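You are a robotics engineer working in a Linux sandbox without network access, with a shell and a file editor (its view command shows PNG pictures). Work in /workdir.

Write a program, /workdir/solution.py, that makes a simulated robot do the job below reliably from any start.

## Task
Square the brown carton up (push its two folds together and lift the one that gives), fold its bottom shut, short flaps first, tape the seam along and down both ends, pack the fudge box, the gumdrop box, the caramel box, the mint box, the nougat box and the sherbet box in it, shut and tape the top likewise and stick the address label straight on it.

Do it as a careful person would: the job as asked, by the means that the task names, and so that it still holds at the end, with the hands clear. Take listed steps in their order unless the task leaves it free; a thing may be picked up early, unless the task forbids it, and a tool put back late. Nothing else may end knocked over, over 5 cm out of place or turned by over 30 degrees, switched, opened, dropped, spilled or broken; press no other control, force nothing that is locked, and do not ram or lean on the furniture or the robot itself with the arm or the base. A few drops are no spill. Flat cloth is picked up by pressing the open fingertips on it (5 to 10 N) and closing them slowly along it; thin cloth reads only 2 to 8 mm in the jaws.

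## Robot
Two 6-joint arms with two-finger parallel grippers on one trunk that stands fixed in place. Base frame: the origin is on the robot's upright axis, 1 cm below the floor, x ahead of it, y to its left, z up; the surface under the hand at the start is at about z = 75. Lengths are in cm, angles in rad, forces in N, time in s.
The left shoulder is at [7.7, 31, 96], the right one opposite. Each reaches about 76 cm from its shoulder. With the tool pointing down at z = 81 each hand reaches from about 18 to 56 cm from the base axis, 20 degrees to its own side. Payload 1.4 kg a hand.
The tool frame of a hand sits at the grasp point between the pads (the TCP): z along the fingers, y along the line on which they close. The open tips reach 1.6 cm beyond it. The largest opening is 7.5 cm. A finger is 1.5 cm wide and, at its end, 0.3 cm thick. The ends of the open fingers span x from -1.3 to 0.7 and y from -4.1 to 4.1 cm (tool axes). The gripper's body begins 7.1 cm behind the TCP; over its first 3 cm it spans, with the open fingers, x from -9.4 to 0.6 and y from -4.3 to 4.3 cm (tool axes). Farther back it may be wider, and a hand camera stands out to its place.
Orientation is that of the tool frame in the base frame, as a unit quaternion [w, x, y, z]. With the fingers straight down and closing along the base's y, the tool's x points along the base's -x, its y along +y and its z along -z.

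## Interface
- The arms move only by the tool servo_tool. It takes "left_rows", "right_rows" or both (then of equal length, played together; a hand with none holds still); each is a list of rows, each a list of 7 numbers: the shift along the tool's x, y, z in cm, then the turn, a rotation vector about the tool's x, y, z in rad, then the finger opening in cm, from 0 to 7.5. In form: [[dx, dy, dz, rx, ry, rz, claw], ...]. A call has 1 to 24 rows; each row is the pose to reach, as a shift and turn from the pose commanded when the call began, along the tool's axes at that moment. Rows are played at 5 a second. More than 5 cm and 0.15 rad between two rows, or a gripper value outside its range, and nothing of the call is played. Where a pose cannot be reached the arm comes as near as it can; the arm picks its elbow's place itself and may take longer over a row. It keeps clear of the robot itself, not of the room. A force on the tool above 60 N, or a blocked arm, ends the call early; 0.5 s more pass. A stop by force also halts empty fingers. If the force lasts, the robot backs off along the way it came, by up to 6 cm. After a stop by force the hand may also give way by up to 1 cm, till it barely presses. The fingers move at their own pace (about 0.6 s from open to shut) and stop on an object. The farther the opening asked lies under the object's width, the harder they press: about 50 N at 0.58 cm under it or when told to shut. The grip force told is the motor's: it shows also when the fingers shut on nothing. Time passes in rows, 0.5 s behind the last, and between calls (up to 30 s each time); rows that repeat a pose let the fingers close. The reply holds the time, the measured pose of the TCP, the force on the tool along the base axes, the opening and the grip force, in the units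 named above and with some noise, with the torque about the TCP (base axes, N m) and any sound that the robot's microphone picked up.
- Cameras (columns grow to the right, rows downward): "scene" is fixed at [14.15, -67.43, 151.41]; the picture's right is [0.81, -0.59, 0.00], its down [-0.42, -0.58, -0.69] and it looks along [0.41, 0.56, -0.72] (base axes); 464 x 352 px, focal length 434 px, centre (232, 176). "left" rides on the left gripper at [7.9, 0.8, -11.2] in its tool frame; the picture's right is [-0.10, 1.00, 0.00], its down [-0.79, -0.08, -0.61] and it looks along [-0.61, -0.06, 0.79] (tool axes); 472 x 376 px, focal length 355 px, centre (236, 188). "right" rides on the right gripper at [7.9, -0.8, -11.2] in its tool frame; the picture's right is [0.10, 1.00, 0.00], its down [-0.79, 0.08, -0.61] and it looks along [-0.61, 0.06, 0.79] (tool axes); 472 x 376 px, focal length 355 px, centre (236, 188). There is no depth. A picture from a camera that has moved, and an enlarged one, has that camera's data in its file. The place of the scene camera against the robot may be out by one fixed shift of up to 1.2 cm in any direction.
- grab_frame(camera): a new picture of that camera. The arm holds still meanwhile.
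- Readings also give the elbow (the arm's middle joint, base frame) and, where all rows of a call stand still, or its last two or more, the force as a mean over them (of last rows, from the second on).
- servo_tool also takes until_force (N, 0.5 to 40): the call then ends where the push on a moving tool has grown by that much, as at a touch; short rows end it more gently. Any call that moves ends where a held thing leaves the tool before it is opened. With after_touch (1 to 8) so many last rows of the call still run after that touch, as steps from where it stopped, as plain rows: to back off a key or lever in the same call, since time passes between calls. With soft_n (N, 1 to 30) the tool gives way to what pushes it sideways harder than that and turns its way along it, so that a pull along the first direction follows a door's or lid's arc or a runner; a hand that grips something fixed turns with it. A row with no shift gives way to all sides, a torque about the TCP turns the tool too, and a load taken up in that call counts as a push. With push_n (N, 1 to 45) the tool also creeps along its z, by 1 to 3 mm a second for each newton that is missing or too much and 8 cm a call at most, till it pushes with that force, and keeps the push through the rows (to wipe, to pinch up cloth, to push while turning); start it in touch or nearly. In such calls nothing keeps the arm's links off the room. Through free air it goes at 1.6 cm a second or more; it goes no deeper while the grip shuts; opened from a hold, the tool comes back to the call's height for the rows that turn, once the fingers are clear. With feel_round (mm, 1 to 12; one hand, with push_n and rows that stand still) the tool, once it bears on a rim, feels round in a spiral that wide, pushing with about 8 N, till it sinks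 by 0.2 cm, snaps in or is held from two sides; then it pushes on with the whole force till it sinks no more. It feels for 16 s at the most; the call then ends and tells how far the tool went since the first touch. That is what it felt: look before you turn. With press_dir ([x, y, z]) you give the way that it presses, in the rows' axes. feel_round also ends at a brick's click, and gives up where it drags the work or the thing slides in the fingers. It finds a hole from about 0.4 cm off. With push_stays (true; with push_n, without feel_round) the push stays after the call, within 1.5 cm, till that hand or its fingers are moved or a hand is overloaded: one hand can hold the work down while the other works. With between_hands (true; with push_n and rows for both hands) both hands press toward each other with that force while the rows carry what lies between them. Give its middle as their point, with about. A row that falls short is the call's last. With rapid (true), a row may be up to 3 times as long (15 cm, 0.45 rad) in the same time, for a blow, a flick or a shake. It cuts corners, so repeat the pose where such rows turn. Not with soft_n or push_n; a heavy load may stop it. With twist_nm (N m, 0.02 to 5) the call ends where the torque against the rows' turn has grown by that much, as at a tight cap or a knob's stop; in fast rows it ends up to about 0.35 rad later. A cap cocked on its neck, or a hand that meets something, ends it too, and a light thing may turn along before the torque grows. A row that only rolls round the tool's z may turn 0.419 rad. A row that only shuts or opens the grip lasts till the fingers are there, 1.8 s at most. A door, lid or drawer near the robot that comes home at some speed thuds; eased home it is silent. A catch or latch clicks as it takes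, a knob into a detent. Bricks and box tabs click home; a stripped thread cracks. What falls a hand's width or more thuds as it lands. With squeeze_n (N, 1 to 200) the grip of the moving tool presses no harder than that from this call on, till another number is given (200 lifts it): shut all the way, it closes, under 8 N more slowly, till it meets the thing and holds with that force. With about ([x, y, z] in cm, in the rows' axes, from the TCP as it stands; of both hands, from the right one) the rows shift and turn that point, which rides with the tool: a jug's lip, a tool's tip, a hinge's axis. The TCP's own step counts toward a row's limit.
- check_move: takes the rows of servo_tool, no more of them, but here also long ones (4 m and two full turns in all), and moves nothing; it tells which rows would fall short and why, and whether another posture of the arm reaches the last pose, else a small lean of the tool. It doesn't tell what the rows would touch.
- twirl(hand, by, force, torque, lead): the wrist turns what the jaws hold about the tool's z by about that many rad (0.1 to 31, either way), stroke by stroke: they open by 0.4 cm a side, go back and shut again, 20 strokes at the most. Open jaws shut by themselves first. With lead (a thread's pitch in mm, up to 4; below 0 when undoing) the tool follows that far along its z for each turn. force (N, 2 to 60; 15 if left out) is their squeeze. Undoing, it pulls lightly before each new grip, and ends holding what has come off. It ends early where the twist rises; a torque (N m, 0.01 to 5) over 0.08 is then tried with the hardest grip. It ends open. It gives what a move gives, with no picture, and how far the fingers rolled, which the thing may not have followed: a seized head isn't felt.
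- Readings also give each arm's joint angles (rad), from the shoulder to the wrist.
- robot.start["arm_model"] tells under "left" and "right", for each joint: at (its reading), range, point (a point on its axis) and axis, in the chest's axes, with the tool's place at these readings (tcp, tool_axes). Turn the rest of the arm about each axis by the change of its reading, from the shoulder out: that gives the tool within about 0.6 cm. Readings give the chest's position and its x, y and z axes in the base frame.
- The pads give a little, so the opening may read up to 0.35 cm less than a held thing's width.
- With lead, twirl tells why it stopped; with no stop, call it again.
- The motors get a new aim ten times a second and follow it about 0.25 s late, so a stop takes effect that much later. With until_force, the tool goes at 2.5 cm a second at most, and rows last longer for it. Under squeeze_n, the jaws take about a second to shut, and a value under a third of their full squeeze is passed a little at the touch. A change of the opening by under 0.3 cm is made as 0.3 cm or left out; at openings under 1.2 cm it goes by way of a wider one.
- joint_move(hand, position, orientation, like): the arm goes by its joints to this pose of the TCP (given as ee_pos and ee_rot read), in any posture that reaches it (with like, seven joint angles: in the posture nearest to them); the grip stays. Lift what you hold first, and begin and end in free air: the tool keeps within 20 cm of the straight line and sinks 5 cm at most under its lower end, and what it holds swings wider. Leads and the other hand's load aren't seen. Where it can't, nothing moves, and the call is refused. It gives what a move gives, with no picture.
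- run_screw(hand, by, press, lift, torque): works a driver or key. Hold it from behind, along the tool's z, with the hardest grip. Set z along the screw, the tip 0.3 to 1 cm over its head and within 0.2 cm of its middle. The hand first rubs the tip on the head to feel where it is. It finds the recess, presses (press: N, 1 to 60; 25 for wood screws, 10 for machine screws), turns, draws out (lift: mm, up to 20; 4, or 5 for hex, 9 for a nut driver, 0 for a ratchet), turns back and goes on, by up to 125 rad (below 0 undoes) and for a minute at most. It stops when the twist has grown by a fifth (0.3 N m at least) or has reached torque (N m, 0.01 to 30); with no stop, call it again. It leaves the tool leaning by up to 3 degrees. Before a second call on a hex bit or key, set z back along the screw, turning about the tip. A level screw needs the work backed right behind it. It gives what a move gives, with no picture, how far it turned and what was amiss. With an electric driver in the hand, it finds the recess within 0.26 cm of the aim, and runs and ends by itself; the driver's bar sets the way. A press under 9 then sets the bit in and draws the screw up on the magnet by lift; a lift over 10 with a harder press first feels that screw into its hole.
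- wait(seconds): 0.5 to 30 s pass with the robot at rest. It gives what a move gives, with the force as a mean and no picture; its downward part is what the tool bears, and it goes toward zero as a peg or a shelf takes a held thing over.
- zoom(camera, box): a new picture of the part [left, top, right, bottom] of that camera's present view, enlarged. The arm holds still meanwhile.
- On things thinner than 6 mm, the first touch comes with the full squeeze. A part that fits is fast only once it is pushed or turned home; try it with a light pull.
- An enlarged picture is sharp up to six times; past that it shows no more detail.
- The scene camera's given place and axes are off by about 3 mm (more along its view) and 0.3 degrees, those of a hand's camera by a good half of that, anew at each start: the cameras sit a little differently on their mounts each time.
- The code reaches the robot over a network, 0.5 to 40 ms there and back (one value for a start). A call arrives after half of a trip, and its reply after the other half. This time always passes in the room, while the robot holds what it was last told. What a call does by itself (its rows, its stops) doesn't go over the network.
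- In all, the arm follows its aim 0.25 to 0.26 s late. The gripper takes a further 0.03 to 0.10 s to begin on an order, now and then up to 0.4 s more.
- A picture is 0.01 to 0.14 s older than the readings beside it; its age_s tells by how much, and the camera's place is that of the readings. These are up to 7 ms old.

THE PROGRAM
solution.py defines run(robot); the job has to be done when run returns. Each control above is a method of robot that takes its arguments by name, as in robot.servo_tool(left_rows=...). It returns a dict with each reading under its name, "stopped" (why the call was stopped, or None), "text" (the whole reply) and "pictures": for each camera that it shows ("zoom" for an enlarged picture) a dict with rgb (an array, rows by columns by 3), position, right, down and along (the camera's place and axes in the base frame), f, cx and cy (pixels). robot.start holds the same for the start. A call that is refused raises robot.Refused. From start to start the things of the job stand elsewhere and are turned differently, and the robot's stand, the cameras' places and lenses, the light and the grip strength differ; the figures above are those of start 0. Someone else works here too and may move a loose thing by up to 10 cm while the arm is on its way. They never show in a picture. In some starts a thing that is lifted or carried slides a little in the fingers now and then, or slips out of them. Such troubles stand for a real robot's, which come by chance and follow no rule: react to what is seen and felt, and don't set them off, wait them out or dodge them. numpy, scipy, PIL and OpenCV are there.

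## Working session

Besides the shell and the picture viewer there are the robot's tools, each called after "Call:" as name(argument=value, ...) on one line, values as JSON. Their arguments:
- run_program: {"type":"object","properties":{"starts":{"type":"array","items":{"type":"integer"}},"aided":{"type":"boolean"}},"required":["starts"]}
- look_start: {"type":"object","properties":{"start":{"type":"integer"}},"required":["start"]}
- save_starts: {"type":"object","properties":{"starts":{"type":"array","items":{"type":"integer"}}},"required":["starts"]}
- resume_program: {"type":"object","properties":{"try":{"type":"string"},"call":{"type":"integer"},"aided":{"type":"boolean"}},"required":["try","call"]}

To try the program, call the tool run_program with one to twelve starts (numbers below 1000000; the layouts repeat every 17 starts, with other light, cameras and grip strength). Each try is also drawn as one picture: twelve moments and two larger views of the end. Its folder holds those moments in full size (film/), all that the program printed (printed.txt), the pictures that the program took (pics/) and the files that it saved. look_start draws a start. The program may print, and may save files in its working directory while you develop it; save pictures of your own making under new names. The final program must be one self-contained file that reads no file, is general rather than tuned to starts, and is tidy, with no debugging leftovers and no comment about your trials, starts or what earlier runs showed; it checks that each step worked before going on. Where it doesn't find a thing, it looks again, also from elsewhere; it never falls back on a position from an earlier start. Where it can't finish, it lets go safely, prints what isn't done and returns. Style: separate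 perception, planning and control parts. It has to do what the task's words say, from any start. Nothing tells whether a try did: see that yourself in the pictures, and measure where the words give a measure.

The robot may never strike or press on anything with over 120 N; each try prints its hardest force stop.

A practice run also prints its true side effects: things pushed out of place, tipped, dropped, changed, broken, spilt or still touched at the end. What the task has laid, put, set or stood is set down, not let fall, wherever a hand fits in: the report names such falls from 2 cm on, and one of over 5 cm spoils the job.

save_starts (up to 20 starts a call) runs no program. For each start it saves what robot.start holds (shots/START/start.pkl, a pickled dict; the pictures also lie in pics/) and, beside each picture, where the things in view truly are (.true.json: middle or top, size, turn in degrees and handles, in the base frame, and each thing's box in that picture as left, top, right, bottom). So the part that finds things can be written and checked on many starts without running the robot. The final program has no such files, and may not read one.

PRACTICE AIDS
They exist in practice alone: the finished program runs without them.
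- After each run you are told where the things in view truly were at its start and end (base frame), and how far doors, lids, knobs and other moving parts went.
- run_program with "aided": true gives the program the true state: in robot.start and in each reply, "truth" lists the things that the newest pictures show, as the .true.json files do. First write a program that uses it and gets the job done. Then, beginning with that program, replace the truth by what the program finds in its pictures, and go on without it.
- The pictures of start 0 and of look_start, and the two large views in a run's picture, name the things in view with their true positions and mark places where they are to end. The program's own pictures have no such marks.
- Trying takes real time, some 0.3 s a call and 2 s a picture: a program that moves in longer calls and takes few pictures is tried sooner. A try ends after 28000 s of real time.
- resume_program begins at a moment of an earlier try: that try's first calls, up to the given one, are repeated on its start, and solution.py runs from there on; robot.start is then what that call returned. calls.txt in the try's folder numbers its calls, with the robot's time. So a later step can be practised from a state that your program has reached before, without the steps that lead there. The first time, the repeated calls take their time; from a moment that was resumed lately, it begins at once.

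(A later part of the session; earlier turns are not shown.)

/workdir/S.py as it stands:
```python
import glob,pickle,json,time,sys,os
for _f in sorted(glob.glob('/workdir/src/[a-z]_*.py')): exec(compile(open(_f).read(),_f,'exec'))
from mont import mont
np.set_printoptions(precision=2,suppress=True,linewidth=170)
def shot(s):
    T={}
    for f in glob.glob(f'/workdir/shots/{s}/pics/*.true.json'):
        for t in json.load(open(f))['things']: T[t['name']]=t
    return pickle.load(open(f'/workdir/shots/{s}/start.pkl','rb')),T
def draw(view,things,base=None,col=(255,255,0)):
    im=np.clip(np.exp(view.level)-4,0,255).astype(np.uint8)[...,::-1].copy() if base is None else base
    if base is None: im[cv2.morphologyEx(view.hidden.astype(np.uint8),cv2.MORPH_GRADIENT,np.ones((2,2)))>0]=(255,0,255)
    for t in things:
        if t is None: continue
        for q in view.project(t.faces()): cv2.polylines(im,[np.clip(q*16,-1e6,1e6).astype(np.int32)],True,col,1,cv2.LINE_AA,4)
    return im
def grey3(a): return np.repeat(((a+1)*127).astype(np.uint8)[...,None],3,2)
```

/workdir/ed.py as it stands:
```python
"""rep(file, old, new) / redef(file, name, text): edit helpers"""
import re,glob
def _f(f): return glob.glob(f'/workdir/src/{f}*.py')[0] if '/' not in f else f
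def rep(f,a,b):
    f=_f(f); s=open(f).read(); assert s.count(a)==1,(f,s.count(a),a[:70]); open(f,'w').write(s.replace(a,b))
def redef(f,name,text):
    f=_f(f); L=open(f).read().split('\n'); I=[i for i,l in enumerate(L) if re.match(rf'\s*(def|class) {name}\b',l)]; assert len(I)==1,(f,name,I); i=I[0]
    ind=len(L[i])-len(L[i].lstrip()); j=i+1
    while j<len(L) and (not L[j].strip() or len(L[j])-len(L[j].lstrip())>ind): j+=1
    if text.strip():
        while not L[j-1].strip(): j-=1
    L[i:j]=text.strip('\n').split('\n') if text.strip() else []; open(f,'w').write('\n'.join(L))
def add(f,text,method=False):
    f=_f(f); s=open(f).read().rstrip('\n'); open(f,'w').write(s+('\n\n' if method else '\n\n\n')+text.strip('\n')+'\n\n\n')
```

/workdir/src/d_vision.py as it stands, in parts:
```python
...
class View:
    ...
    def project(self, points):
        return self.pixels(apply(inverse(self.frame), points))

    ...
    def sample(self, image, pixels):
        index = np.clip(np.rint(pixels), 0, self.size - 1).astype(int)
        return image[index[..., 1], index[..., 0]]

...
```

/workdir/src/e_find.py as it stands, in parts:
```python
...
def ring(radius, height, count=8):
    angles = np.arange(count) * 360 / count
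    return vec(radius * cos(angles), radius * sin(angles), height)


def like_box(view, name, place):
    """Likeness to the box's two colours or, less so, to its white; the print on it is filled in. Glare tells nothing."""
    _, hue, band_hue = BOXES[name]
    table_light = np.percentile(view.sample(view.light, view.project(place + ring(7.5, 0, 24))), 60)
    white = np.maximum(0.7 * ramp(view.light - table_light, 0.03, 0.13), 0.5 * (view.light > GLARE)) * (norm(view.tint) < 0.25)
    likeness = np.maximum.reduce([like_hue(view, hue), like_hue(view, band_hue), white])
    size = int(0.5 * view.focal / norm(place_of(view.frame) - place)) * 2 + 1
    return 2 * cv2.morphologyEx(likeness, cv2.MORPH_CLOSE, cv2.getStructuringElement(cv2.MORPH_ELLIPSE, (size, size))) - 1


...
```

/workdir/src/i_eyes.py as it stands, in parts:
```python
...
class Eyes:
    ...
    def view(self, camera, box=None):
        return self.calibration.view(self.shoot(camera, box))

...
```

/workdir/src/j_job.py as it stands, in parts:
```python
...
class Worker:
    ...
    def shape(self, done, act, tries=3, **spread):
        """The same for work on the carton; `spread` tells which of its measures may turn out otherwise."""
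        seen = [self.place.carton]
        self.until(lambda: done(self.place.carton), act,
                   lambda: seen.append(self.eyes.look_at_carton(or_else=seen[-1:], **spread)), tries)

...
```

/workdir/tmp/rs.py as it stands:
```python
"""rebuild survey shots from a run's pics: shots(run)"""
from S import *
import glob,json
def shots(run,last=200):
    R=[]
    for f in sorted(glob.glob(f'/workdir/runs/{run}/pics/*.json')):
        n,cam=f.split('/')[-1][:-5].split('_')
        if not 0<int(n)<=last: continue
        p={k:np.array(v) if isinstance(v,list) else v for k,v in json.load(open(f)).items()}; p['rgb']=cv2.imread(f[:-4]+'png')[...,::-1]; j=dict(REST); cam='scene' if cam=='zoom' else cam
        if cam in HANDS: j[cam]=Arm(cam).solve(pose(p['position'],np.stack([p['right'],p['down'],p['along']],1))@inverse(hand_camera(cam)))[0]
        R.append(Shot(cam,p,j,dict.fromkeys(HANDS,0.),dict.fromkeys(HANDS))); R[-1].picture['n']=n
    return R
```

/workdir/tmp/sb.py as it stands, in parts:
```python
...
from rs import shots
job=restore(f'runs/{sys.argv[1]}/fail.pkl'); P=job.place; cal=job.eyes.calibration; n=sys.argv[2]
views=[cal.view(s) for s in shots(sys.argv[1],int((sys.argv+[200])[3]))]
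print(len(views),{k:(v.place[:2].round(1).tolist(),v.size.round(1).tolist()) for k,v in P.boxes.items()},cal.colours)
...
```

```bash
cd /workdir && grep -B3 "^#10" runs/112_start136/log.txt | grep see | cut -c1-150; grep -A2 "Trying again: a move" runs/112_start136/log.txt | cut -c1-150; grep -B14 -A8 "row 21" runs/100_start104/log.txt | grep "see(\|let_go:6 | l\|take_box\|gripped\|heard\| in:" | cut -c1-170 | head; grep -A30 "row 21" runs/100_start104/log.txt | grep "see(\| in:" | head -2 | cut -c1-200;  ./show pack plan_transfer plan_entry box_load box_grasps holds
```

```text
  611 see(44.9,5.1,-36) c88 L-12 | T(44.7,4.8,-36) t0 c88 lt-15
Trying again: a move was cut short (stopped in row 21 (left hand): the held thing left the tool; the commanded pose is now the measured one)
   643 . let_go:6 | l tip 3.9 1.8 21.9 lag -0.0 -0.0 0.0 F 0 1 1 g0.0/0
   644 . draw_back:4 | l tip 1.3 1.4 27.4 lag 0.2 -0.1 0.0 F 0 -0 -2 g0.0/0
   617 gripped [(4.07, 8.0), (4.54, 0.0)]
   618 . take_box:10 | l tip -32.3 20.0 6.2 lag -0.0 -0.1 0.3 F -0 0 -2 g4.1/7
   635 gripped [(4.22, 7.0), (4.54, 0.1)]
   636 . take_box:10 | l tip -30.2 32.4 6.5 lag 0.4 0.3 0.3 F 1 1 -3 g4.2/6
   639 . let_go:6 | l tip 5.0 1.7 21.8 lag -0.0 -0.0 -0.0 F -1 0 0 g0.0/35
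  647 see(43.6,5.9,-30) c90 F-2 L-16 | T(43.5,5.8,-31) t0 c88 ft-4 lt-16
   647 in: f[ 7.9  3.3 -2.8]2/0 g[-0.8 -2.7 -3.2]1/3 c[ 8.2 -3.4 -2.9]-1/0 m[-1.3  2.9 -3.6]2/4 n[-0.2  4.1 -0.4]35/27
  647 see(43.6,5.9,-30) c90 F-2 L-16 | T(43.5,5.8,-31) t0 c88 ft-4 lt-16
   647 in: f[ 7.9  3.3 -2.8]2/0 g[-0.8 -2.7 -3.2]1/3 c[ 8.2 -3.4 -2.9]-1/0 m[-1.3  2.9 -3.6]2/4 n[-0.2  4.1 -0.4]35/27
# j_job.py
    def pack(self, name):
        place = self.place
        self.until(lambda: place.carton.holds(place.boxes[name]) and place.boxes[name] not in self.eyes.fallen,
                   lambda: self.pack_box(name), tries=8)
        box = place.boxes.pop(name)
        place.carton = replace(place.carton, contents=(*place.carton.contents, packing_place(place.carton, box)))
        self.eyes.look_at_carton(['left'], x=1, y=1, yaw=3)
# g_plans.py
def plan_transfer(arm, box, goals, merits, room, goal_room, release, neat):
    """The index of the best goal frame, and the poses at which to take the box and to set it down there."""
    grasps, comfort = rate_picks(arm, box, room, neat)
    puts = goals[:, None] @ grasps
    ease = rate_paths(arm, from_above(puts.reshape(-1, 4, 4), 5), goal_room, release, 0).reshape(puts.shape[:2])
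    goal, grasp = np.unravel_index(best_of(ease + merits[:, None] + comfort, 'move the box'), ease.shape)
    return goal, box.frame @ grasps[grasp], puts[goal, grasp]
# g_plans.py
def plan_entry(arm, carton, put, drop, room, gap):
    """Poses that lead from above the open flaps down to `drop` over the pose at which a box is set down."""
    local = inverse(carton.frame) @ shift(z=drop) @ put
    along, across, pitch = grid(np.arange(-1, 5) - local[0, 3], [0.5, 0.8], np.arange(-15, 41, 5))
    rise = carton.rim + carton.flap + 4.5 - local[2, 3]
    paths = np.stack([carton.frame @ pose(place_of(local) + part * vec(along, -across * local[1, 3], rise))
                      @ rot_y(-pitch * part ** 2) @ pose(axes=local[:3, :3]) for part in np.linspace(1, 0, 7)], 1)
    comfort = rate_paths(arm, paths, room, gap, 0) + rate_paths(arm, paths[:, :-2], room, 0)
    return paths[best_of(comfort - 0.002 * np.abs(pitch), 'get into the carton')]
# g_plans.py
def box_load(box, in_tool):
    """Balls that cover a box whose frame has this pose in the tool's."""
    radius = box.size[2] / 2
    return np.c_[apply(in_tool, rectangle(*np.abs(box.size[:2] - 2 * radius)) + radius * UP), np.full(4, radius + 0.3)]
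# g_plans.py
def box_grasps(box, along, pitch, flip, roll=0, skew=0):
    """Tool poses in the box's frame, with the fingertips just over the table and the pads about `along` the box."""
    up = max(0.2, box.size[2] - 3.2) + 0.9 * np.abs(sin(pitch)) + 4 * np.abs(sin(roll))
    tip = shift(along, 0, up) @ rot_z(flip + skew) @ shift(-1.2 * sin(pitch)) @ rot_x(roll) @ rot_y(180 + pitch)
    return tip @ pose(-FINGERTIP)
# c_things.py
    def holds(self, box):
        return (np.abs(apply(inverse(self.frame), box.place))[:2] < (self.length / 2, self.width / 2)).all()
# h_control.py
    def holds(self, hand):
        """Whether the fingers, told once more to shut, still meet something thick."""
        self.play({hand: [self.order[hand]] * 8})
        return self.opening(hand) > 1
```

```bash
cd /workdir && export PYTHONPATH=$PYTHONPATH:.:tmp OMP_NUM_THREADS=1 OPENBLAS_NUM_THREADS=1 && grep -A9 "^BOXES" src/*.py | cut -d- -f2- | cut -c1-150; sed -i "s#job=restore(f'runs/{sys.argv\[1\]}/fail.pkl'); P=job.place;#job=restore(f'runs/{sys.argv[1]}/mark0.pkl')[0]; P=job.place; print('was',P.boxes.pop(sys.argv[2]).place);#; s#views=\[cal.view(s) for s in shots(sys.argv\[1\],int((sys.argv+\[200\])\[3\]))\]#views=[cal.view(s).beside(P.carton) for s in shots(sys.argv[1],int(open(f'runs/{sys.argv[1]}/log.txt').read().split('@')[1].split()[0]))]#; /^print(len(views)/d" tmp/sb.py; i=0; for a in "107_start12 sherbet" "107_start104 fudge" "112_start138 fudge"; do rm -f tmp/m.png; python tmp/sb.py $a | sed 's/np.float[0-9]*//g' | cut -c1-200; i=$((i+1)); cp tmp/m.png tmp/m$i.png; done; python -c "
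import cv2,numpy as np
I=[cv2.imread(f'tmp/m{i}.png') for i in (1,2,3)]
cv2.imwrite('tmp/m.png',cv2.resize(np.vstack([np.pad(i,((0,0),(0,800-i.shape[1]),(0,0))) for i in I]),None,fx=.8,fy=.8))"
```

```text
55), 'gumdrop': ((7.8, 5.0, 2.8), RED, -88),
         'caramel': ((7.5, 5.0, 3.25), -51, -127), 'mint': ((7.05, 4.55, 2.2), -128, RED),
         'nougat': ((8.0, 4.45, 2.8), 128, RED), 'sherbet': ((7.25, 4.8, 3.0), -85, -85)}
PLAINEST_FIRST = ('fudge', 'nougat', 'sherbet', 'caramel', 'mint', 'gumdrop')   # whose hue is on no other box


@dataclass(frozen=True)
class Gun(Thing):
    """The tape gun on its side. Its own frame is at the handle's end, in the middle of the tape's width."""
    HALF_WIDTH = 2.9
was [51.85  4.65 74.35]
seed [49.7  4.5 74.3] 0.38
Box(x=(51.771295124054866), y=(4.764941078159679), table=(74.34969448302186), yaw=(88.37696696812448), scale=(1.0164624340850759), shape=((7.25), (4.8), (3.0)))
was [20.86 22.61 75.  ]
seed [19.2 27.4 75. ] 0.18
None
was [20.27 24.   74.59]
seed [19.3 26.4 74.6] 0.41
Box(x=(21.93043859770245), y=(24.90830006058161), table=(74.5882870151507), yaw=(61.17452080870167), scale=(1.1682132552113478), shape=((8.0), (5.2), (3.4)))cp: cannot stat 'tmp/m.png': No such file or directory
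[ WARN:0@0.012] global loadsave.cpp:275 findDecoder imread_('tmp/m2.png'): can't open/read file: check file path/integrity
Traceback (most recent call last):
  File "<string>", line 4, in <module>
    cv2.imwrite('tmp/m.png',cv2.resize(np.vstack([np.pad(i,((0,0),(0,800-i.shape[1]),(0,0))) for i in I]),None,fx=.8,fy=.8))
                                                                         ^^^^^^^
AttributeError: 'NoneType' object has no attribute 'shape'
```

View /workdir/tmp/m.png

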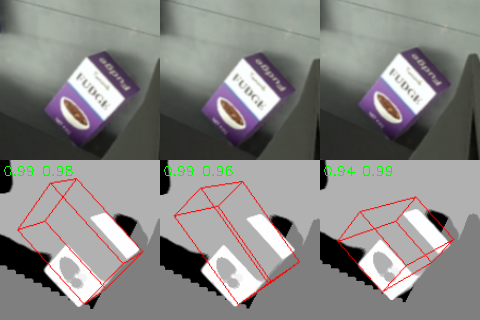

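```bash
cd /workdir && export PYTHONPATH=$PYTHONPATH:.:tmp OMP_NUM_THREADS=1 OPENBLAS_NUM_THREADS=1 && python - <<'E'
from ed import *
rep('e_','''    table_light = np.percentile(view.sample(view.light, view.project(place + ring(7.5, 0, 24))), 60)
''','''    ground = np.where(view.hidden, view.table_light, view.light)
    table_light = np.percentile(view.sample(ground, view.project(place + ring(7.5, 0, 24))), 60)
''')
E
./build; python tmp/sb.py 112_start138 fudge | sed 's/np.float[0-9]*//g' | cut -c1-200; timeout 400 python tmp/lb2.py 112 | sed 's/np.float[0-9]*//g' | cut -c1-200 | tail -12; python dry.py 0 4 7 14; cp -r src tmp/src_113
```

```text
was [20.27 24.   74.59]
seed [19.3 26.4 74.6] 0.41
Box(x=(20.246324872990893), y=(23.58738273598011), table=(74.5882870151507), yaw=(-29.386887361313285), scale=(0.9630576114700133), shape=((8.0), (5.2), (3.4)))
112_start130/look0235 mint [ 0.8  0.5  0.  -0.6  0.   0. ] [103.32, 80.23, 59.4] [57.  5.] 2
112_start130/look0275 sherbet [ 0.7  0.3 -0.   1.9  0.  -0. ] [66.2, 47.28, 28.6] [57. -4.] 2
112_start130/look0339 caramel [-1.3  0.2 -0.1 -1.2  0.   0.1] [158.34, 145.15, 52.28] [ 51. -16.] 6
112_start136/look0165 nougat [-0.1 -0.8 -0.1 -2.1  0.   0. ] [97.18, 91.92, 63.11] [75. -3.] 2
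112_start136/look0616 fudge [-1.1  0.1 -0.   0.3  0.   0. ] [106.11, 97.92, 84.64] [42. 50.] 2
112_start136/look0659 fudge None [0.0, 0.0, 0.0]
112_start136/look0674 fudge None [0.0, 0.0, 0.0]
112_start136/look0688 fudge [-0.5 -0.4  0.6 -0.2  0.   0. ] [50.28, 39.84, 38.33] [54.  6.] 2
112_start136/look0702 fudge None [0.0, 0.0, 0.0]
112_start136/look0716 fudge [ 0.5  0.5  0.6 -1.1  0.   0. ] [49.63, 41.26, 37.95] [54.  6.] 2
112_start136/look0730 fudge None [0.0, 0.0, 0.0]
112_start136/look0739 fudge [-0.5 -0.5  0.6 -0.9  0.   0. ] [48.13, 40.12, 38.27] [54.  6.] 2
0 (45,-16,-48) 24s real
4 (42,-6,-41) 25s real
7 (42,-6,-40) 25s real
14 (44,-11,-42) 22s real
```

Call:
run_program(starts=[120,124,130,133,140,142,143,144,145,146,148,149], aided=true)

```text
start 120: the program ran to its end; ended at 2512 s after 1575 calls; force stops 0; side effects: parcel sherbets broken; picture: runs/113_start120/film.png
truly, at the start (base frame, cm): brown carton middle [46.5, -4.1, 74.3], turned -95.0 degrees; fudge box middle [42.2, 34.6, 75.9], turned 44.0 degrees; brown carton inside top [42.1, -3.7, 83.0], turned -95.0 degrees; gumdrop box middle [64.3, 24.8, 75.6], turned 28.0 degrees; caramel box middle [53.7, 21.0, 75.8], turned -161.0 degrees; mint box middle [40.2, 19.8, 75.3], turned 95.0 degrees; nougat box middle [65.6, -2.1, 75.6], turned 171.0 degrees; sherbet box middle [74.4, 9.6, 75.7], turned -69.0 degrees; address label middle [61.4, -41.0, 81.7], turned -95.0 degrees; brown carton back bottom flap middle [35.7, -20.2, 75.3], turned to 0.0 degrees (shut 90.0, open 0.0); brown carton back wall middle [45.0, -21.0, 75.3], turned to 178.0 degrees (shut 90.0, open 0.0); brown carton front bottom flap middle [37.2, -3.3, 74.3], turned to 0.0 degrees (shut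 90.0, open 0.0); brown carton left bottom flap middle [37.8, 0.2, 75.0], turned to 0.0 degrees (shut 90.0, open 0.0); brown carton back top flap middle [54.4, -21.8, 75.3], turned to 0.0 degrees (shut 90.0, open 0.0); brown carton left wall middle [46.8, -0.6, 75.0], turned to 2.0 degrees (shut 90.0, open 0.0); brown carton front top flap middle [55.8, -4.9, 74.3], turned to 0.0 degrees (shut 90.0, open 0.0)
truly, at the end (base frame, cm): brown carton middle [50.2, -0.3, 79.4], turned -37.0 degrees; address label middle [48.0, -3.7, 84.6], turned -127.0 degrees
truly, parts that move: brown carton back bottom flap turns from 90 (shut) to 0 (open) degrees: 0 at the start, -18.3 to 90.6 on the way, 90 at the end; brown carton back wall turns from 90 (shut) to 0 (open) degrees: 178 at the start, 45 to 178 on the way, 91.3 at the end; brown carton front bottom flap turns from 90 (shut) to 0 (open) degrees: 0 at the start, -3.8 to 90.4 on the way, 90 at the end; brown carton left bottom flap turns from 90 (shut) to 0 (open) degrees: 0 at the start, -0.8 to 156.7 on the way, 89.7 at the end; brown carton back top flap turns from 90 (shut) to 0 (open) degrees: 0 at the start, -15.1 to 90.3 on the way, 90.2 at the end; brown carton left wall turns from 90 (shut) to 0 (open) degrees: 2 at the start, 2 to 109.2 on the way, 88.7 at the end; brown carton front top flap turns from 90 (shut) to 0 (open) degrees: 0 at the start, -14.5 to 90.4 on the way, 90.2 at the end; brown carton left top flap turns from 90 (shut) to 0 (open) degrees: 0 at the start, -34.7 to 156.9 on the way, 93.6 at the end
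191 Trying again: a move was cut short (stopped in row 5 (left hand): the held thing left the tool; the commanded pose is now the measured one)
240 Trying again: a move was cut short (stopped in row 1 (left hand): the held thing left the tool; the commanded pose is now the measured one)
346 Trying again: a move was cut short (stopped in row 8 (left hand): the held thing left the tool; the commanded pose is now the measured one)
433 Trying again: something lies where the gumdrop box is to go
918 Trying again: a move was cut short (stopped in row 5 (left hand): the held thing left the tool; the commanded pose is now the measured one)
994 Trying again: a move was cut short (stopped in row 5 (left hand): the held thing left the tool; the commanded pose is now the measured one)
END  T(46.0,-7.4,-37) t0 c89 bt90 ft90 lt94 label [0.1 4.6 5.2] -0.2 [84.6, 84.7] gun (array([ 0.9, -0.3,  0. ]), 3.0)

start 124: the program ran to its end; ended at 1902 s after 1136 calls; force stops 0; side effects: none; picture: runs/113_start124/film.png
truly, at the start (base frame, cm): brown carton middle [40.7, -2.2, 73.2], turned -99.0 degrees; fudge box middle [30.1, 22.3, 74.8], turned -6.0 degrees; brown carton inside top [36.3, -1.5, 81.9], turned -99.0 degrees; gumdrop box middle [50.8, 30.2, 74.5], turned 107.0 degrees; caramel box middle [59.4, 40.3, 74.7], turned -50.0 degrees; mint box middle [41.8, 18.7, 74.2], turned 125.0 degrees; nougat box middle [55.7, 12.1, 74.5], turned -103.0 degrees; sherbet box middle [64.6, 26.7, 74.6], turned -10.0 degrees; address label middle [59.1, -38.4, 80.5], turned -84.0 degrees; brown carton front bottom flap middle [31.4, -0.7, 73.2], turned to 0.0 degrees (shut 90.0, open 0.0); brown carton left bottom flap middle [32.4, 2.7, 73.9], turned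 to 0.0 degrees (shut 90.0, open 0.0); brown carton back bottom flap middle [28.7, -17.4, 74.2], turned to 0.0 degrees (shut 90.0, open 0.0); brown carton left wall middle [41.2, 1.3, 73.9], turned to 2.0 degrees (shut 90.0, open 0.0); brown carton right bottom flap middle [28.5, -21.0, 73.5], turned to -0.0 degrees (shut 90.0, open 0.0); brown carton back wall middle [37.9, -19.0, 74.2], turned to 178.0 degrees (shut 90.0, open 0.0); brown carton right wall middle [37.4, -22.5, 73.5], turned to 2.0 degrees (shut 90.0, open 0.0)
truly, at the end (base frame, cm): brown carton middle [51.7, 0.1, 78.3], turned -42.0 degrees; address label middle [43.3, -9.7, 83.5], turned 51.0 degrees
truly, parts that move: brown carton front bottom flap turns from 90 (shut) to 0 (open) degrees: 0 at the start, -3.1 to 90.6 on the way, 90 at the end; brown carton left bottom flap turns from 90 (shut) to 0 (open) degrees: 0 at the start, -0.6 to 162.6 on the way, 89.7 at the end; brown carton back bottom flap turns from 90 (shut) to 0 (open) degrees: 0 at the start, -22.8 to 90.5 on the way, 90 at the end; brown carton left wall turns from 90 (shut) to 0 (open) degrees: 2 at the start, 2 to 106.9 on the way, 88.5 at the end; brown carton right bottom flap turns from 90 (shut) to 0 (open) degrees: -0 at the start, -0.1 to 157.5 on the way, 89.7 at the end; brown carton back wall turns from 90 (shut) to 0 (open) degrees: 178 at the start, 45 to 178 on the way, 91.5 at the end; brown carton right wall turns from 90 (shut) to 0 (open) degrees: 2 at the start, 2 to 135 on the way, 88.5 at the end; brown carton left top flap turns from 90 (shut) to 0 (open) degrees: 0 at the start, -34.2 to 156.8 on the way, 93.9 at the end
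END  T(46.2,-6.0,-42) t0 c88 bt90 ft90 lt94 label [ 0.1 -4.2  5.2] 3.1 [83.5, 83.6] gun (array([0. , 0.3, 0. ]), 1.0)

start 130: the program ran to its end; ended at 2688 s after 1696 calls; force stops 0; side effects: none; picture: runs/113_start130/film.png
truly, at the start (base frame, cm): brown carton middle [30.4, -11.6, 74.4], turned -94.0 degrees; fudge box middle [28.5, 24.2, 75.8], turned 90.0 degrees; brown carton inside top [25.9, -11.3, 83.1], turned -94.0 degrees; gumdrop box middle [47.1, 22.3, 75.6], turned -13.0 degrees; caramel box middle [51.7, -19.5, 75.7], turned 85.0 degrees; mint box middle [56.7, 6.0, 75.3], turned -159.0 degrees; nougat box middle [55.8, 17.9, 75.6], turned 116.0 degrees; sherbet box middle [56.7, -3.8, 75.6], turned -142.0 degrees; address label middle [45.9, -48.3, 81.7], turned -94.0 degrees; brown carton left wall middle [30.6, -8.1, 75.1], turned to 2.0 degrees (shut 90.0, open 0.0); brown carton back wall middle [29.2, -28.6, 75.4], turned to 178.0 degrees (shut 90.0, open 0.0); brown carton front bottom flap middle [21.0, -11.0, 74.4], turned to 0.0 degrees (shut 90.0, open 0.0); brown carton left bottom flap middle [21.6, -7.5, 75.1], turned to 0.0 degrees (shut 90.0, open 0.0); brown carton front top flap middle [39.7, -12.3, 74.4], turned to 0.0 degrees (shut 90.0, open 0.0); brown carton left top flap middle [39.6, -8.7, 75.1], turned to 0.0 degrees (shut 90.0, open 0.0); brown carton back bottom flap middle [19.9, -27.9, 75.4], turned to 0.0 degrees (shut 90.0, open 0.0)
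truly, at the end (base frame, cm): brown carton middle [51.7, -10.5, 79.5], turned -47.0 degrees; caramel box middle [48.1, -23.6, 76.5], turned 46.0 degrees; sherbet box middle [48.0, -23.1, 79.4], turned -134.0 degrees; address label middle [45.9, -48.3, 81.7], turned -94.0 degrees; brown carton left top flap middle [40.1, -10.7, 83.8], turned to 94.8 degrees (shut 90.0, open 0.0); brown carton left wall middle [37.1, -7.6, 79.5], turned to 88.7 degrees (shut 90.0, open 0.0); brown carton front top flap middle [49.2, -12.8, 87.1], turned to 53.4 degrees (shut 90.0, open 0.0); brown carton back top flap middle [41.7, -20.2, 87.2], turned to 52.6 degrees (shut 90.0, open 0.0); brown carton back wall middle [39.2, -22.6, 79.5], turned to 91.3 degrees (shut 90.0, open 0.0); brown carton right top flap middle [50.8, -22.3, 84.3], turned to 88.4 degrees (shut 90.0, open 0.0); brown carton right wall middle [53.8, -25.4, 79.5], turned to 88.7 degrees (shut 90.0, open 0.0); brown carton right bottom flap middle [50.8, -22.3, 74.8], turned to 89.7 degrees (shut 90.0, open 0.0); label feeder middle [48.5, -48.4, 78.0], turned -94.0 degrees; leaflet middle [73.1, -13.0, 87.5], turned -95.0 degrees
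truly, parts that move: brown carton left wall turns from 90 (shut) to 0 (open) degrees: 2 at the start, 2 to 132.3 on the way, 88.7 at the end; brown carton back wall turns from 90 (shut) to 0 (open) degrees: 178 at the start, 45 to 178 on the way, 91.3 at the end; brown carton front bottom flap turns from 90 (shut) to 0 (open) degrees: 0 at the start, -21.9 to 90.3 on the way, 90 at the end; brown carton left bottom flap turns from 90 (shut) to 0 (open) degrees: 0 at the start, -1.5 to 152.9 on the way, 89.7 at the end; brown carton front top flap turns from 90 (shut) to 0 (open) degrees: 0 at the start, -18.6 to 90.4 on the way, 53.4 at the end; brown carton left top flap turns from 90 (shut) to 0 (open) degrees: 0 at the start, -32.8 to 157.8 on the way, 94.8 at the end; brown carton back bottom flap turns from 90 (shut) to 0 (open) degrees: 0 at the start, -23.8 to 90.4 on the way, 90 at the end; brown carton right bottom flap turns from 90 (shut) to 0 (open) degrees: -0 at the start, -0.1 to 154 on the way, 89.7 at the end
347 Trying again: a move was cut short (stopped in row 6 (left hand): the held thing left the tool; the commanded pose is now the measured one)
645 Trying again: the gun is not to be seen
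666 Trying again: the gun is not to be seen
718 Trying again: the gun is not to be seen
722 Trying again: the gun is not to be seen
780 Trying again: the gun is not to be seen
800 Trying again: the gun is not to be seen
1366 Trying again: the tape gun has slid in the fingers
1448 Trying again: the tape gun has slid in the fingers
1508 Trying again: the gun is not to be seen
1597 Trying again: the roller does not get over the edge
1685 Trying again: the roller does not get over the edge
FAILED tape the top 1695 Trouble('the roller does not get over the edge') tape_first_half:3052 < g:3302 < lay_strip:3086 < <lambda>:3093 < until:2300

start 133: the program ran to its end; ended at 942 s after 612 calls; force stops 0; side effects: none; picture: runs/113_start133/film.png
truly, at the start (base frame, cm): brown carton middle [48.8, -2.9, 74.6], turned -87.0 degrees; fudge box middle [53.2, 22.4, 76.0], turned -127.0 degrees; brown carton inside top [44.4, -3.1, 83.3], turned -87.0 degrees; gumdrop box middle [42.6, 36.7, 75.8], turned -137.0 degrees; caramel box middle [61.4, 36.7, 76.0], turned -79.0 degrees; mint box middle [39.3, 25.2, 75.5], turned -94.0 degrees; nougat box middle [67.9, 14.8, 75.8], turned -3.0 degrees; sherbet box middle [72.3, 2.1, 75.9], turned -174.0 degrees; address label middle [68.4, -37.6, 82.0], turned -87.0 degrees; brown carton front bottom flap middle [39.4, -3.3, 74.6], turned to 0.0 degrees (shut 90.0, open 0.0); brown carton back bottom flap middle [40.2, -20.3, 75.6], turned to 0.0 degrees (shut 90.0, open 0.0); brown carton left bottom flap middle [39.7, 0.2, 75.3], turned to 0.0 degrees (shut 90.0, open 0.0); brown carton right bottom flap middle [40.8, -23.8, 74.9], turned to -0.0 degrees (shut 90.0, open 0.0); brown carton back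 wall middle [49.6, -19.9, 75.6], turned to 178.0 degrees (shut 90.0, open 0.0); brown carton left wall middle [48.7, 0.6, 75.3], turned to 2.0 degrees (shut 90.0, open 0.0); brown carton right wall middle [49.7, -23.4, 74.9], turned to 2.0 degrees (shut 90.0, open 0.0)
truly, at the end (base frame, cm): brown carton middle [48.6, -2.8, 74.6], turned -87.0 degrees; fudge box middle [50.8, 42.8, 76.0], turned -73.0 degrees; brown carton inside top [44.2, -3.0, 83.3], turned -87.0 degrees; gumdrop box middle [42.6, 36.7, 75.8], turned -137.0 degrees; caramel box middle [61.4, 36.7, 76.0], turned -79.0 degrees; mint box middle [43.5, 49.0, 75.5], turned -62.0 degrees; nougat box middle [34.3, 45.8, 75.8], turned -56.0 degrees; sherbet box middle [73.1, 9.4, 75.9], turned 81.0 degrees; address label middle [68.4, -37.6, 82.0], turned -87.0 degrees; brown carton left bottom flap middle [39.4, 0.2, 75.3], turned to 0.0 degrees (shut 90.0, open 0.0); brown carton front bottom flap middle [39.2, -3.3, 74.6], turned to 0.0 degrees (shut 90.0, open 0.0); brown carton left wall middle [48.4, 0.7, 75.3], turned to 2.0 degrees (shut 90.0, open 0.0); brown carton left top flap middle [57.4, 1.3, 75.3], turned to 0.3 degrees (shut 90.0, open 0.0); brown carton back bottom flap middle [40.3, -20.3, 75.6], turned to 0.0 degrees (shut 90.0, open 0.0); brown carton front top flap middle [58.0, -2.2, 74.6], turned to -0.0 degrees (shut 90.0, open 0.0); brown carton right bottom flap middle [40.9, -23.8, 74.9], turned to -0.0 degrees (shut 90.0, open 0.0)
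truly, parts that move: brown carton front bottom flap turns from 90 (shut) to 0 (open) degrees: 0 at the start, 0 to 0 on the way, 0 at the end; brown carton back bottom flap turns from 90 (shut) to 0 (open) degrees: 0 at the start, 0 to 0 on the way, 0 at the end; brown carton left bottom flap turns from 90 (shut) to 0 (open) degrees: 0 at the start, 0 to 0 on the way, 0 at the end; brown carton right bottom flap turns from 90 (shut) to 0 (open) degrees: -0 at the start, -0 to -0 on the way, -0 at the end; brown carton back wall turns from 90 (shut) to 0 (open) degrees: 178 at the start, 178 to 178 on the way, 178 at the end; brown carton left wall turns from 90 (shut) to 0 (open) degrees: 2 at the start, 2 to 2 on the way, 2 at the end; brown carton right wall turns from 90 (shut) to 0 (open) degrees: 2 at the start, 2 to 2 on the way, 2 at the end; brown carton left top flap turns from 90 (shut) to 0 (open) degrees: 0 at the start, 0 to 0.3 on the way, 0.3 at the end
258 Trying again: a move was cut short (stopped in row 3 (left hand): the held thing left the tool; the commanded pose is now the measured one)
FAILED make room for the carton 611 Trouble('it did not work in several tries') until:2307 < gather_boxes:2480 < run:3357

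start 140: the program ran to its end; ended at 1975 s after 1206 calls; force stops 0; side effects: none; picture: runs/113_start140/film.png
truly, at the start (base frame, cm): brown carton middle [40.3, -9.7, 74.9], turned -92.0 degrees; fudge box middle [31.1, 8.1, 76.5], turned 19.0 degrees; brown carton inside top [35.8, -9.5, 83.5], turned -92.0 degrees; gumdrop box middle [43.0, 9.1, 76.1], turned -100.0 degrees; caramel box middle [63.5, -10.9, 76.4], turned -90.0 degrees; mint box middle [44.9, 27.9, 75.8], turned -153.0 degrees; nougat box middle [60.0, 2.7, 76.1], turned 16.0 degrees; sherbet box middle [55.2, 23.7, 76.3], turned 161.0 degrees; address label middle [56.9, -45.9, 82.2], turned -92.0 degrees; brown carton back bottom flap middle [30.2, -26.3, 75.8], turned to 0.0 degrees (shut 90.0, open 0.0); brown carton back wall middle [39.6, -26.7, 75.8], turned to 178.0 degrees (shut 90.0, open 0.0); brown carton front bottom flap middle [30.9, -9.3, 74.9], turned to 0.0 degrees (shut 90.0, open 0.0); brown carton left bottom flap middle [31.4, -5.8, 75.6], turned to 0.0 degrees (shut 90.0, open 0.0); brown carton back top flap middle [49.0, -27.0, 75.8], turned to 0.0 degrees (shut 90.0, open 0.0); brown carton left wall middle [40.4, -6.2, 75.6], turned to 2.0 degrees (shut 90.0, open 0.0); brown carton front top flap middle [49.6, -10.0, 74.9], turned to 0.0 degrees (shut 90.0, open 0.0)
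truly, at the end (base frame, cm): brown carton middle [48.0, -21.3, 79.9], turned 34.0 degrees; nougat box middle [56.7, -20.9, 80.4], turned 126.0 degrees; address label middle [56.9, -45.9, 82.2], turned -92.0 degrees; brown carton front top flap middle [49.9, -24.2, 87.6], turned to 53.4 degrees (shut 90.0, open 0.0); brown carton left top flap middle [46.3, -32.7, 84.5], turned to 90.9 degrees (shut 90.0, open 0.0); brown carton back top flap middle [56.0, -32.7, 87.6], turned to 52.7 degrees (shut 90.0, open 0.0); brown carton left wall middle [42.8, -35.2, 79.9], turned to 88.6 degrees (shut 90.0, open 0.0); brown carton right top flap middle [59.6, -24.2, 84.7], turned to 88.5 degrees (shut 90.0, open 0.0); brown carton back wall middle [57.9, -35.6, 79.9], turned to 91.4 degrees (shut 90.0, open 0.0); brown carton right wall middle [63.1, -21.7, 79.9], turned to 88.6 degrees (shut 90.0, open 0.0); label feeder middle [59.5, -46.0, 78.4], turned -92.0 degrees; red tape gun middle [36.2, -60.0, 77.6], turned 25.0 degrees
truly, parts that move: brown carton back bottom flap turns from 90 (shut) to 0 (open) degrees: 0 at the start, -23.9 to 90.5 on the way, 90 at the end; brown carton back wall turns from 90 (shut) to 0 (open) degrees: 178 at the start, 45 to 178 on the way, 91.4 at the end; brown carton front bottom flap turns from 90 (shut) to 0 (open) degrees: 0 at the start, -3.1 to 90.4 on the way, 90 at the end; brown carton left bottom flap turns from 90 (shut) to 0 (open) degrees: 0 at the start, -0.9 to 161.5 on the way, 89.7 at the end; brown carton back top flap turns from 90 (shut) to 0 (open) degrees: 0 at the start, -1.7 to 90.3 on the way, 52.7 at the end; brown carton left wall turns from 90 (shut) to 0 (open) degrees: 2 at the start, 2 to 133.5 on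 the way, 88.6 at the end; brown carton front top flap turns from 90 (shut) to 0 (open) degrees: 0 at the start, -24.4 to 90.3 on the way, 53.4 at the end; brown carton left top flap turns from 90 (shut) to 0 (open) degrees: 0 at the start, -34.4 to 151.9 on the way, 90.9 at the end
117 Trying again: a move was cut short (stopped in row 6 (left hand): the held thing left the tool; the commanded pose is now the measured one)
FAILED tape the top 1205 Trouble('the carton is not as it should be') look_at_carton:2172 < g:3256 < g:3268 < <lambda>:2313 < until:2305

start 142: the program ran to its end; ended at 2271 s after 1424 calls; force stops 0; side effects: none; picture: runs/113_start142/film.png
truly, at the start (base frame, cm): brown carton middle [45.2, -4.4, 74.2], turned -111.0 degrees; fudge box middle [27.3, 17.7, 75.6], turned -115.0 degrees; brown carton inside top [41.0, -2.8, 82.8], turned -111.0 degrees; gumdrop box middle [29.5, 27.8, 75.3], turned -112.0 degrees; caramel box middle [41.0, 22.1, 75.5], turned -98.0 degrees; mint box middle [63.0, 19.7, 75.0], turned -176.0 degrees; nougat box middle [50.8, 17.8, 75.3], turned -84.0 degrees; sherbet box middle [41.2, 35.2, 75.4], turned 2.0 degrees; address label middle [64.1, -36.0, 81.5], turned -113.0 degrees; brown carton back bottom flap middle [30.4, -16.9, 75.1], turned to 0.0 degrees (shut 90.0, open 0.0); brown carton right bottom flap middle [29.5, -20.4, 74.5], turned to -0.0 degrees (shut 90.0, open 0.0); brown carton back wall middle [39.2, -20.3, 75.1], turned to 178.0 degrees (shut 90.0, open 0.0); brown carton front bottom flap middle [36.4, -1.0, 74.2], turned to 0.0 degrees (shut 90.0, open 0.0); brown carton right wall middle [37.9, -23.6, 74.5], turned to 2.0 degrees (shut 90.0, open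 0.0); brown carton left bottom flap middle [38.0, 2.1, 74.8], turned to 0.0 degrees (shut 90.0, open 0.0); brown carton left wall middle [46.4, -1.1, 74.8], turned to 2.0 degrees (shut 90.0, open 0.0)
truly, at the end (base frame, cm): brown carton middle [49.3, 4.6, 79.2], turned -47.0 degrees; address label middle [40.2, -4.5, 84.5], turned -137.0 degrees
truly, parts that move: brown carton back bottom flap turns from 90 (shut) to 0 (open) degrees: 0 at the start, -23.6 to 90.5 on the way, 90 at the end; brown carton right bottom flap turns from 90 (shut) to 0 (open) degrees: -0 at the start, -0.2 to 160.4 on the way, 89.7 at the end; brown carton back wall turns from 90 (shut) to 0 (open) degrees: 178 at the start, 45 to 178 on the way, 90.8 at the end; brown carton front bottom flap turns from 90 (shut) to 0 (open) degrees: 0 at the start, -2.9 to 90.4 on the way, 90 at the end; brown carton right wall turns from 90 (shut) to 0 (open) degrees: 2 at the start, 2 to 135 on the way, 89.2 at the end; brown carton left bottom flap turns from 90 (shut) to 0 (open) degrees: 0 at the start, -0.3 to 161 on the way, 89.7 at the end; brown carton left wall turns from 90 (shut) to 0 (open) degrees: 2 at the start, 2 to 132.7 on the way, 89.2 at the end; brown carton left top flap turns from 90 (shut) to 0 (open) degrees: 0 at the start, -34.1 to 134.9 on the way, 89.9 at the end
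126 Trying again: the fudge box has been moved
167 Trying again: a move was cut short (stopped in row 5 (left hand): the held thing left the tool; the commanded pose is now the measured one)
620 Trying again: a move was cut short (stopped in row 20 (right hand): the held thing left the tool; the commanded pose is now the measured one)
1004 Trying again: a move was cut short (stopped in row 5 (left hand): the held thing left the tool; the commanded pose is now the measured one)
END  T(43.3,-1.1,-46) t0 c89 bt90 ft90 lt90 rt90 label [ 0.3 -4.2  5.3] -0.1 [84.4, 84.5] gun (array([0.3, 0.2, 0. ]), 2.0)

start 143: the program ran to its end; ended at 465 s after 317 calls; force stops 0; side effects: none; picture: runs/113_start143/film.png
truly, at the start (base frame, cm): brown carton middle [28.9, -15.3, 74.8], turned -89.0 degrees; fudge box middle [22.8, 5.4, 76.4], turned -159.0 degrees; brown carton inside top [24.5, -15.4, 83.5], turned -89.0 degrees; gumdrop box middle [23.9, 26.9, 76.1], turned 160.0 degrees; caramel box middle [33.2, 12.0, 76.3], turned 81.0 degrees; mint box middle [51.0, -12.5, 75.8], turned 180.0 degrees; nougat box middle [58.4, 13.0, 76.1], turned 2.0 degrees; sherbet box middle [39.7, 26.7, 76.2], turned 22.0 degrees; address label middle [49.4, -45.4, 82.2], turned -94.0 degrees; brown carton left wall middle [28.9, -11.8, 75.5], turned to 2.0 degrees (shut 90.0, open 0.0); brown carton left bottom flap middle [19.9, -12.0, 75.5], turned to 0.0 degrees (shut 90.0, open 0.0); brown carton left top flap middle [37.9, -11.7, 75.5], turned to 0.0 degrees (shut 90.0, open 0.0); brown carton front bottom flap middle [19.6, -15.5, 74.8], turned to 0.0 degrees (shut 90.0, open 0.0); brown carton front top flap middle [38.3, -15.2, 74.8], turned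 to 0.0 degrees (shut 90.0, open 0.0); brown carton back wall middle [29.2, -32.3, 75.8], turned to 178.0 degrees (shut 90.0, open 0.0); brown carton back bottom flap middle [19.8, -32.5, 75.8], turned to 0.0 degrees (shut 90.0, open 0.0)
truly, at the end (base frame, cm): brown carton middle [39.5, 5.9, 74.8], turned -100.0 degrees; fudge box middle [51.2, 40.2, 76.4], turned -78.0 degrees; brown carton inside top [35.1, 6.7, 83.5], turned -100.0 degrees; gumdrop box middle [23.9, 26.9, 76.1], turned 160.0 degrees; caramel box middle [39.5, 38.7, 76.3], turned 103.0 degrees; mint box middle [60.3, 28.0, 75.8], turned -66.0 degrees; nougat box middle [49.6, 26.5, 76.1], turned 85.0 degrees; sherbet box middle [39.7, 26.7, 76.2], turned 22.0 degrees; address label middle [49.4, -45.4, 82.2], turned -94.0 degrees; brown carton left bottom flap middle [31.7, 13.1, 80.8], turned to 0.0 degrees (shut 90.0, open 0.0); brown carton left wall middle [40.5, 11.6, 80.8], turned to 41.5 degrees (shut 90.0, open 0.0); brown carton back bottom flap middle [28.0, -5.0, 86.5], turned to 0.0 degrees (shut 90.0, open 0.0); brown carton front bottom flap middle [30.3, 7.5, 74.9], turned to 0.7 degrees (shut 90.0, open 0.0); brown carton left top flap middle [49.4, 9.9, 80.7], turned to 1.4 degrees (shut 90.0, open 0.0); brown carton right bottom flap middle [27.4, -10.7, 80.5], turned to -0.0 degrees (shut 90.0, open 0.0); brown carton back wall middle [37.3, -6.6, 86.5], turned to 138.5 degrees (shut 90.0, open 0.0)
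truly, parts that move: brown carton left wall turns from 90 (shut) to 0 (open) degrees: 2 at the start, 2 to 102.2 on the way, 41.5 at the end; brown carton left bottom flap turns from 90 (shut) to 0 (open) degrees: 0 at the start, 0 to 0 on the way, 0 at the end; brown carton left top flap turns from 90 (shut) to 0 (open) degrees: 0 at the start, 0 to 3.1 on the way, 1.4 at the end; brown carton front bottom flap turns from 90 (shut) to 0 (open) degrees: 0 at the start, 0 to 0.7 on the way, 0.7 at the end; brown carton front top flap turns from 90 (shut) to 0 (open) degrees: 0 at the start, 0 to 0.3 on the way, 0.3 at the end; brown carton back wall turns from 90 (shut) to 0 (open) degrees: 178 at the start, 77.8 to 178 on the way, 138.5 at the end; brown carton back bottom flap turns from 90 (shut) to 0 (open) degrees: 0 at the start, 0 to 0 on the way, 0 at the end; brown carton right bottom flap turns from 90 (shut) to 0 (open) degrees: -0 at the start, -0 to -0 on the way, -0 at the end
289 Trying again: there is no way to reach the carton's fold
298 Trying again: there is no way to reach the carton's fold
307 Trying again: there is no way to reach the carton's fold
FAILED square the carton up 316 NoWay("there is no way to reach the carton's fold") best_of:1187 < plan_fold_pitch:1458 < fold_pitch:2633 < overbend:2695 < until:2300

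start 144: the program ran to its end; ended at 2271 s after 1418 calls; force stops 0; side effects: none; picture: runs/113_start144/film.png
truly, at the start (base frame, cm): brown carton middle [37.6, -18.5, 75.0], turned -105.0 degrees; fudge box middle [23.4, 3.3, 76.7], turned 134.0 degrees; brown carton inside top [33.3, -17.4, 83.7], turned -105.0 degrees; gumdrop box middle [29.7, 22.9, 76.4], turned -74.0 degrees; caramel box middle [46.5, 6.9, 76.6], turned 166.0 degrees; mint box middle [59.2, -0.8, 76.0], turned 99.0 degrees; nougat box middle [60.5, -10.2, 76.4], turned -6.0 degrees; sherbet box middle [32.9, 12.5, 76.5], turned 89.0 degrees; address label middle [58.2, -50.6, 82.4], turned -132.0 degrees; brown carton left bottom flap middle [29.8, -12.8, 75.7], turned to 0.0 degrees (shut 90.0, open 0.0); brown carton front bottom flap middle [28.5, -16.1, 75.0], turned to 0.0 degrees (shut 90.0, open 0.0); brown carton left wall middle [38.5, -15.1, 75.7], turned to 2.0 degrees (shut 90.0, open 0.0); brown carton back bottom flap middle [24.1, -32.5, 76.0], turned to 0.0 degrees (shut 90.0, open 0.0); brown carton back wall middle [33.1, -34.9, 76.0], turned to 178.0 degrees (shut 90.0, open 0.0); brown carton right bottom flap middle [23.5, -36.0, 75.3], turned to -0.0 degrees (shut 90.0, open 0.0); brown carton left top flap middle [47.2, -17.5, 75.7], turned to 0.0 degrees (shut 90.0, open 0.0)
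truly, at the end (base frame, cm): brown carton middle [48.7, 1.7, 80.1], turned -44.0 degrees; address label middle [52.6, -18.8, 75.0], turned -36.0 degrees; red tape gun middle [30.4, -62.7, 77.7], turned 12.0 degrees
truly, parts that move: brown carton left bottom flap turns from 90 (shut) to 0 (open) degrees: 0 at the start, -0.5 to 162.9 on the way, 89.7 at the end; brown carton front bottom flap turns from 90 (shut) to 0 (open) degrees: 0 at the start, -2.9 to 90.5 on the way, 90 at the end; brown carton left wall turns from 90 (shut) to 0 (open) degrees: 2 at the start, 2 to 107.6 on the way, 88.8 at the end; brown carton back bottom flap turns from 90 (shut) to 0 (open) degrees: 0 at the start, -22.2 to 90.5 on the way, 90 at the end; brown carton back wall turns from 90 (shut) to 0 (open) degrees: 178 at the start, 45 to 178 on the way, 91.2 at the end; brown carton right bottom flap turns from 90 (shut) to 0 (open) degrees: -0 at the start, -0.1 to 160.3 on the way, 89.7 at the end; brown carton left top flap turns from 90 (shut) to 0 (open) degrees: 0 at the start, -34.9 to 155.3 on the way, 93 at the end; brown carton front top flap turns from 90 (shut) to 0 (open) degrees: 0 at the start, -15.8 to 90.4 on the way, 90.2 at the end
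207 Trying again: the caramel box has been moved
1204 Trying again: a move was cut short (stopped in row 10 (right hand): the held thing left the tool; the commanded pose is now the measured one)
1226 Trying again: a move was cut short (stopped in row 8 (right hand): the held thing left the tool; the commanded pose is now the measured one)
1361 Trying again: the label is not on the carton
1388 Trying again: the label is not to be seen
1413 Trying again: the label is not to be seen
FAILED stick the label on 1417 Trouble('the label is not to be seen') look_for:2186 < look_at_label:2221 < g:3268 < g:3302 < stick_label:3135

start 145: the program ran to its end; ended at 1532 s after 964 calls; force stops 0; side effects: none; picture: runs/113_start145/film.png
truly, at the start (base frame, cm): brown carton middle [47.4, -7.9, 73.6], turned -95.0 degrees; fudge box middle [37.1, 10.5, 75.2], turned 0.0 degrees; brown carton inside top [43.0, -7.5, 82.3], turned -95.0 degrees; gumdrop box middle [39.6, 21.1, 74.9], turned -3.0 degrees; caramel box middle [49.8, 20.9, 75.1], turned 105.0 degrees; mint box middle [71.9, 11.1, 74.6], turned -58.0 degrees; nougat box middle [51.1, 11.0, 74.9], turned 88.0 degrees; sherbet box middle [52.2, 33.8, 75.0], turned -160.0 degrees; address label middle [70.2, -36.0, 81.0], turned -91.0 degrees; brown carton back bottom flap middle [36.6, -24.0, 74.6], turned to 0.0 degrees (shut 90.0, open 0.0); brown carton front bottom flap middle [38.1, -7.1, 73.6], turned to 0.0 degrees (shut 90.0, open 0.0); brown carton left bottom flap middle [38.8, -3.6, 74.3], turned to 0.0 degrees (shut 90.0, open 0.0); brown carton right bottom flap middle [36.7, -27.5, 73.9], turned to -0.0 degrees (shut 90.0, open 0.0); brown carton back wall middle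 [46.0, -24.8, 74.6], turned to 178.0 degrees (shut 90.0, open 0.0); brown carton left wall middle [47.7, -4.4, 74.3], turned to 2.0 degrees (shut 90.0, open 0.0); brown carton right wall middle [45.7, -28.3, 73.9], turned to 2.0 degrees (shut 90.0, open 0.0)
truly, at the end (base frame, cm): brown carton middle [46.0, 4.0, 78.7], turned -33.0 degrees; fudge box middle [49.9, -4.3, 76.0], turned 58.0 degrees; brown carton inside top [41.3, -3.2, 74.2], turned -33.0 degrees; gumdrop box middle [38.2, -4.8, 75.5], turned 55.0 degrees; caramel box middle [46.2, -10.7, 75.9], turned 57.0 degrees; mint box middle [41.0, 0.8, 75.2], turned -123.0 degrees; nougat box middle [49.7, -4.0, 79.2], turned 55.0 degrees; sherbet box middle [46.0, -9.6, 79.1], turned -122.0 degrees; address label middle [70.2, -36.0, 81.0], turned -91.0 degrees; brown carton front top flap middle [46.1, 4.2, 88.1], turned to -2.1 degrees (shut 90.0, open 0.0); brown carton left top flap middle [30.1, 4.0, 87.5], turned to -16.4 degrees (shut 90.0, open 0.0); brown carton back top flap middle [36.8, -10.5, 88.1], turned to 1.1 degrees (shut 90.0, open 0.0); brown carton left wall middle [31.2, 3.4, 78.7], turned to 89.2 degrees (shut 90.0, open 0.0); brown carton right top flap middle [51.7, -10.0, 87.7], turned to -1.4 degrees (shut 90.0, open 0.0); brown carton left bottom flap middle [34.8, 1.1, 74.0], turned to 89.9 degrees (shut 90.0, open 0.0); brown carton front bottom flap middle [43.7, 0.4, 73.6], turned to 90.1 degrees (shut 90.0, open 0.0)
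truly, parts that move: brown carton back bottom flap turns from 90 (shut) to 0 (open) degrees: 0 at the start, -21.2 to 90.5 on the way, 90.1 at the end; brown carton front bottom flap turns from 90 (shut) to 0 (open) degrees: 0 at the start, -20.3 to 90.6 on the way, 90.1 at the end; brown carton left bottom flap turns from 90 (shut) to 0 (open) degrees: 0 at the start, -0.8 to 161.3 on the way, 89.9 at the end; brown carton right bottom flap turns from 90 (shut) to 0 (open) degrees: -0 at the start, -0.1 to 156.7 on the way, 89.9 at the end; brown carton back wall turns from 90 (shut) to 0 (open) degrees: 178 at the start, 45 to 178 on the way, 90.8 at the end; brown carton left wall turns from 90 (shut) to 0 (open) degrees: 2 at the start, 2 to 107.8 on the way, 89.2 at the end; brown carton right wall turns from 90 (shut) to 0 (open) degrees: 2 at the start, 2 to 135 on the way, 89.2 at the end; brown carton left top flap turns from 90 (shut) to 0 (open) degrees: 0 at the start, -34.3 to 0.1 on the way, -16.4 at the end
270 Trying again: a move was cut short (stopped in row 1 (left hand): the held thing left the tool; the commanded pose is now the measured one)
FAILED fold the short top flaps 963 Trouble('it did not work in several tries') until:2307 < shape:2312 < set_on_spot:2793 < fold_short_top_flaps:2950 < run:3357

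start 146: the program ran to its end; ended at 2172 s after 1292 calls; force stops 0; side effects: none; picture: runs/113_start146/film.png
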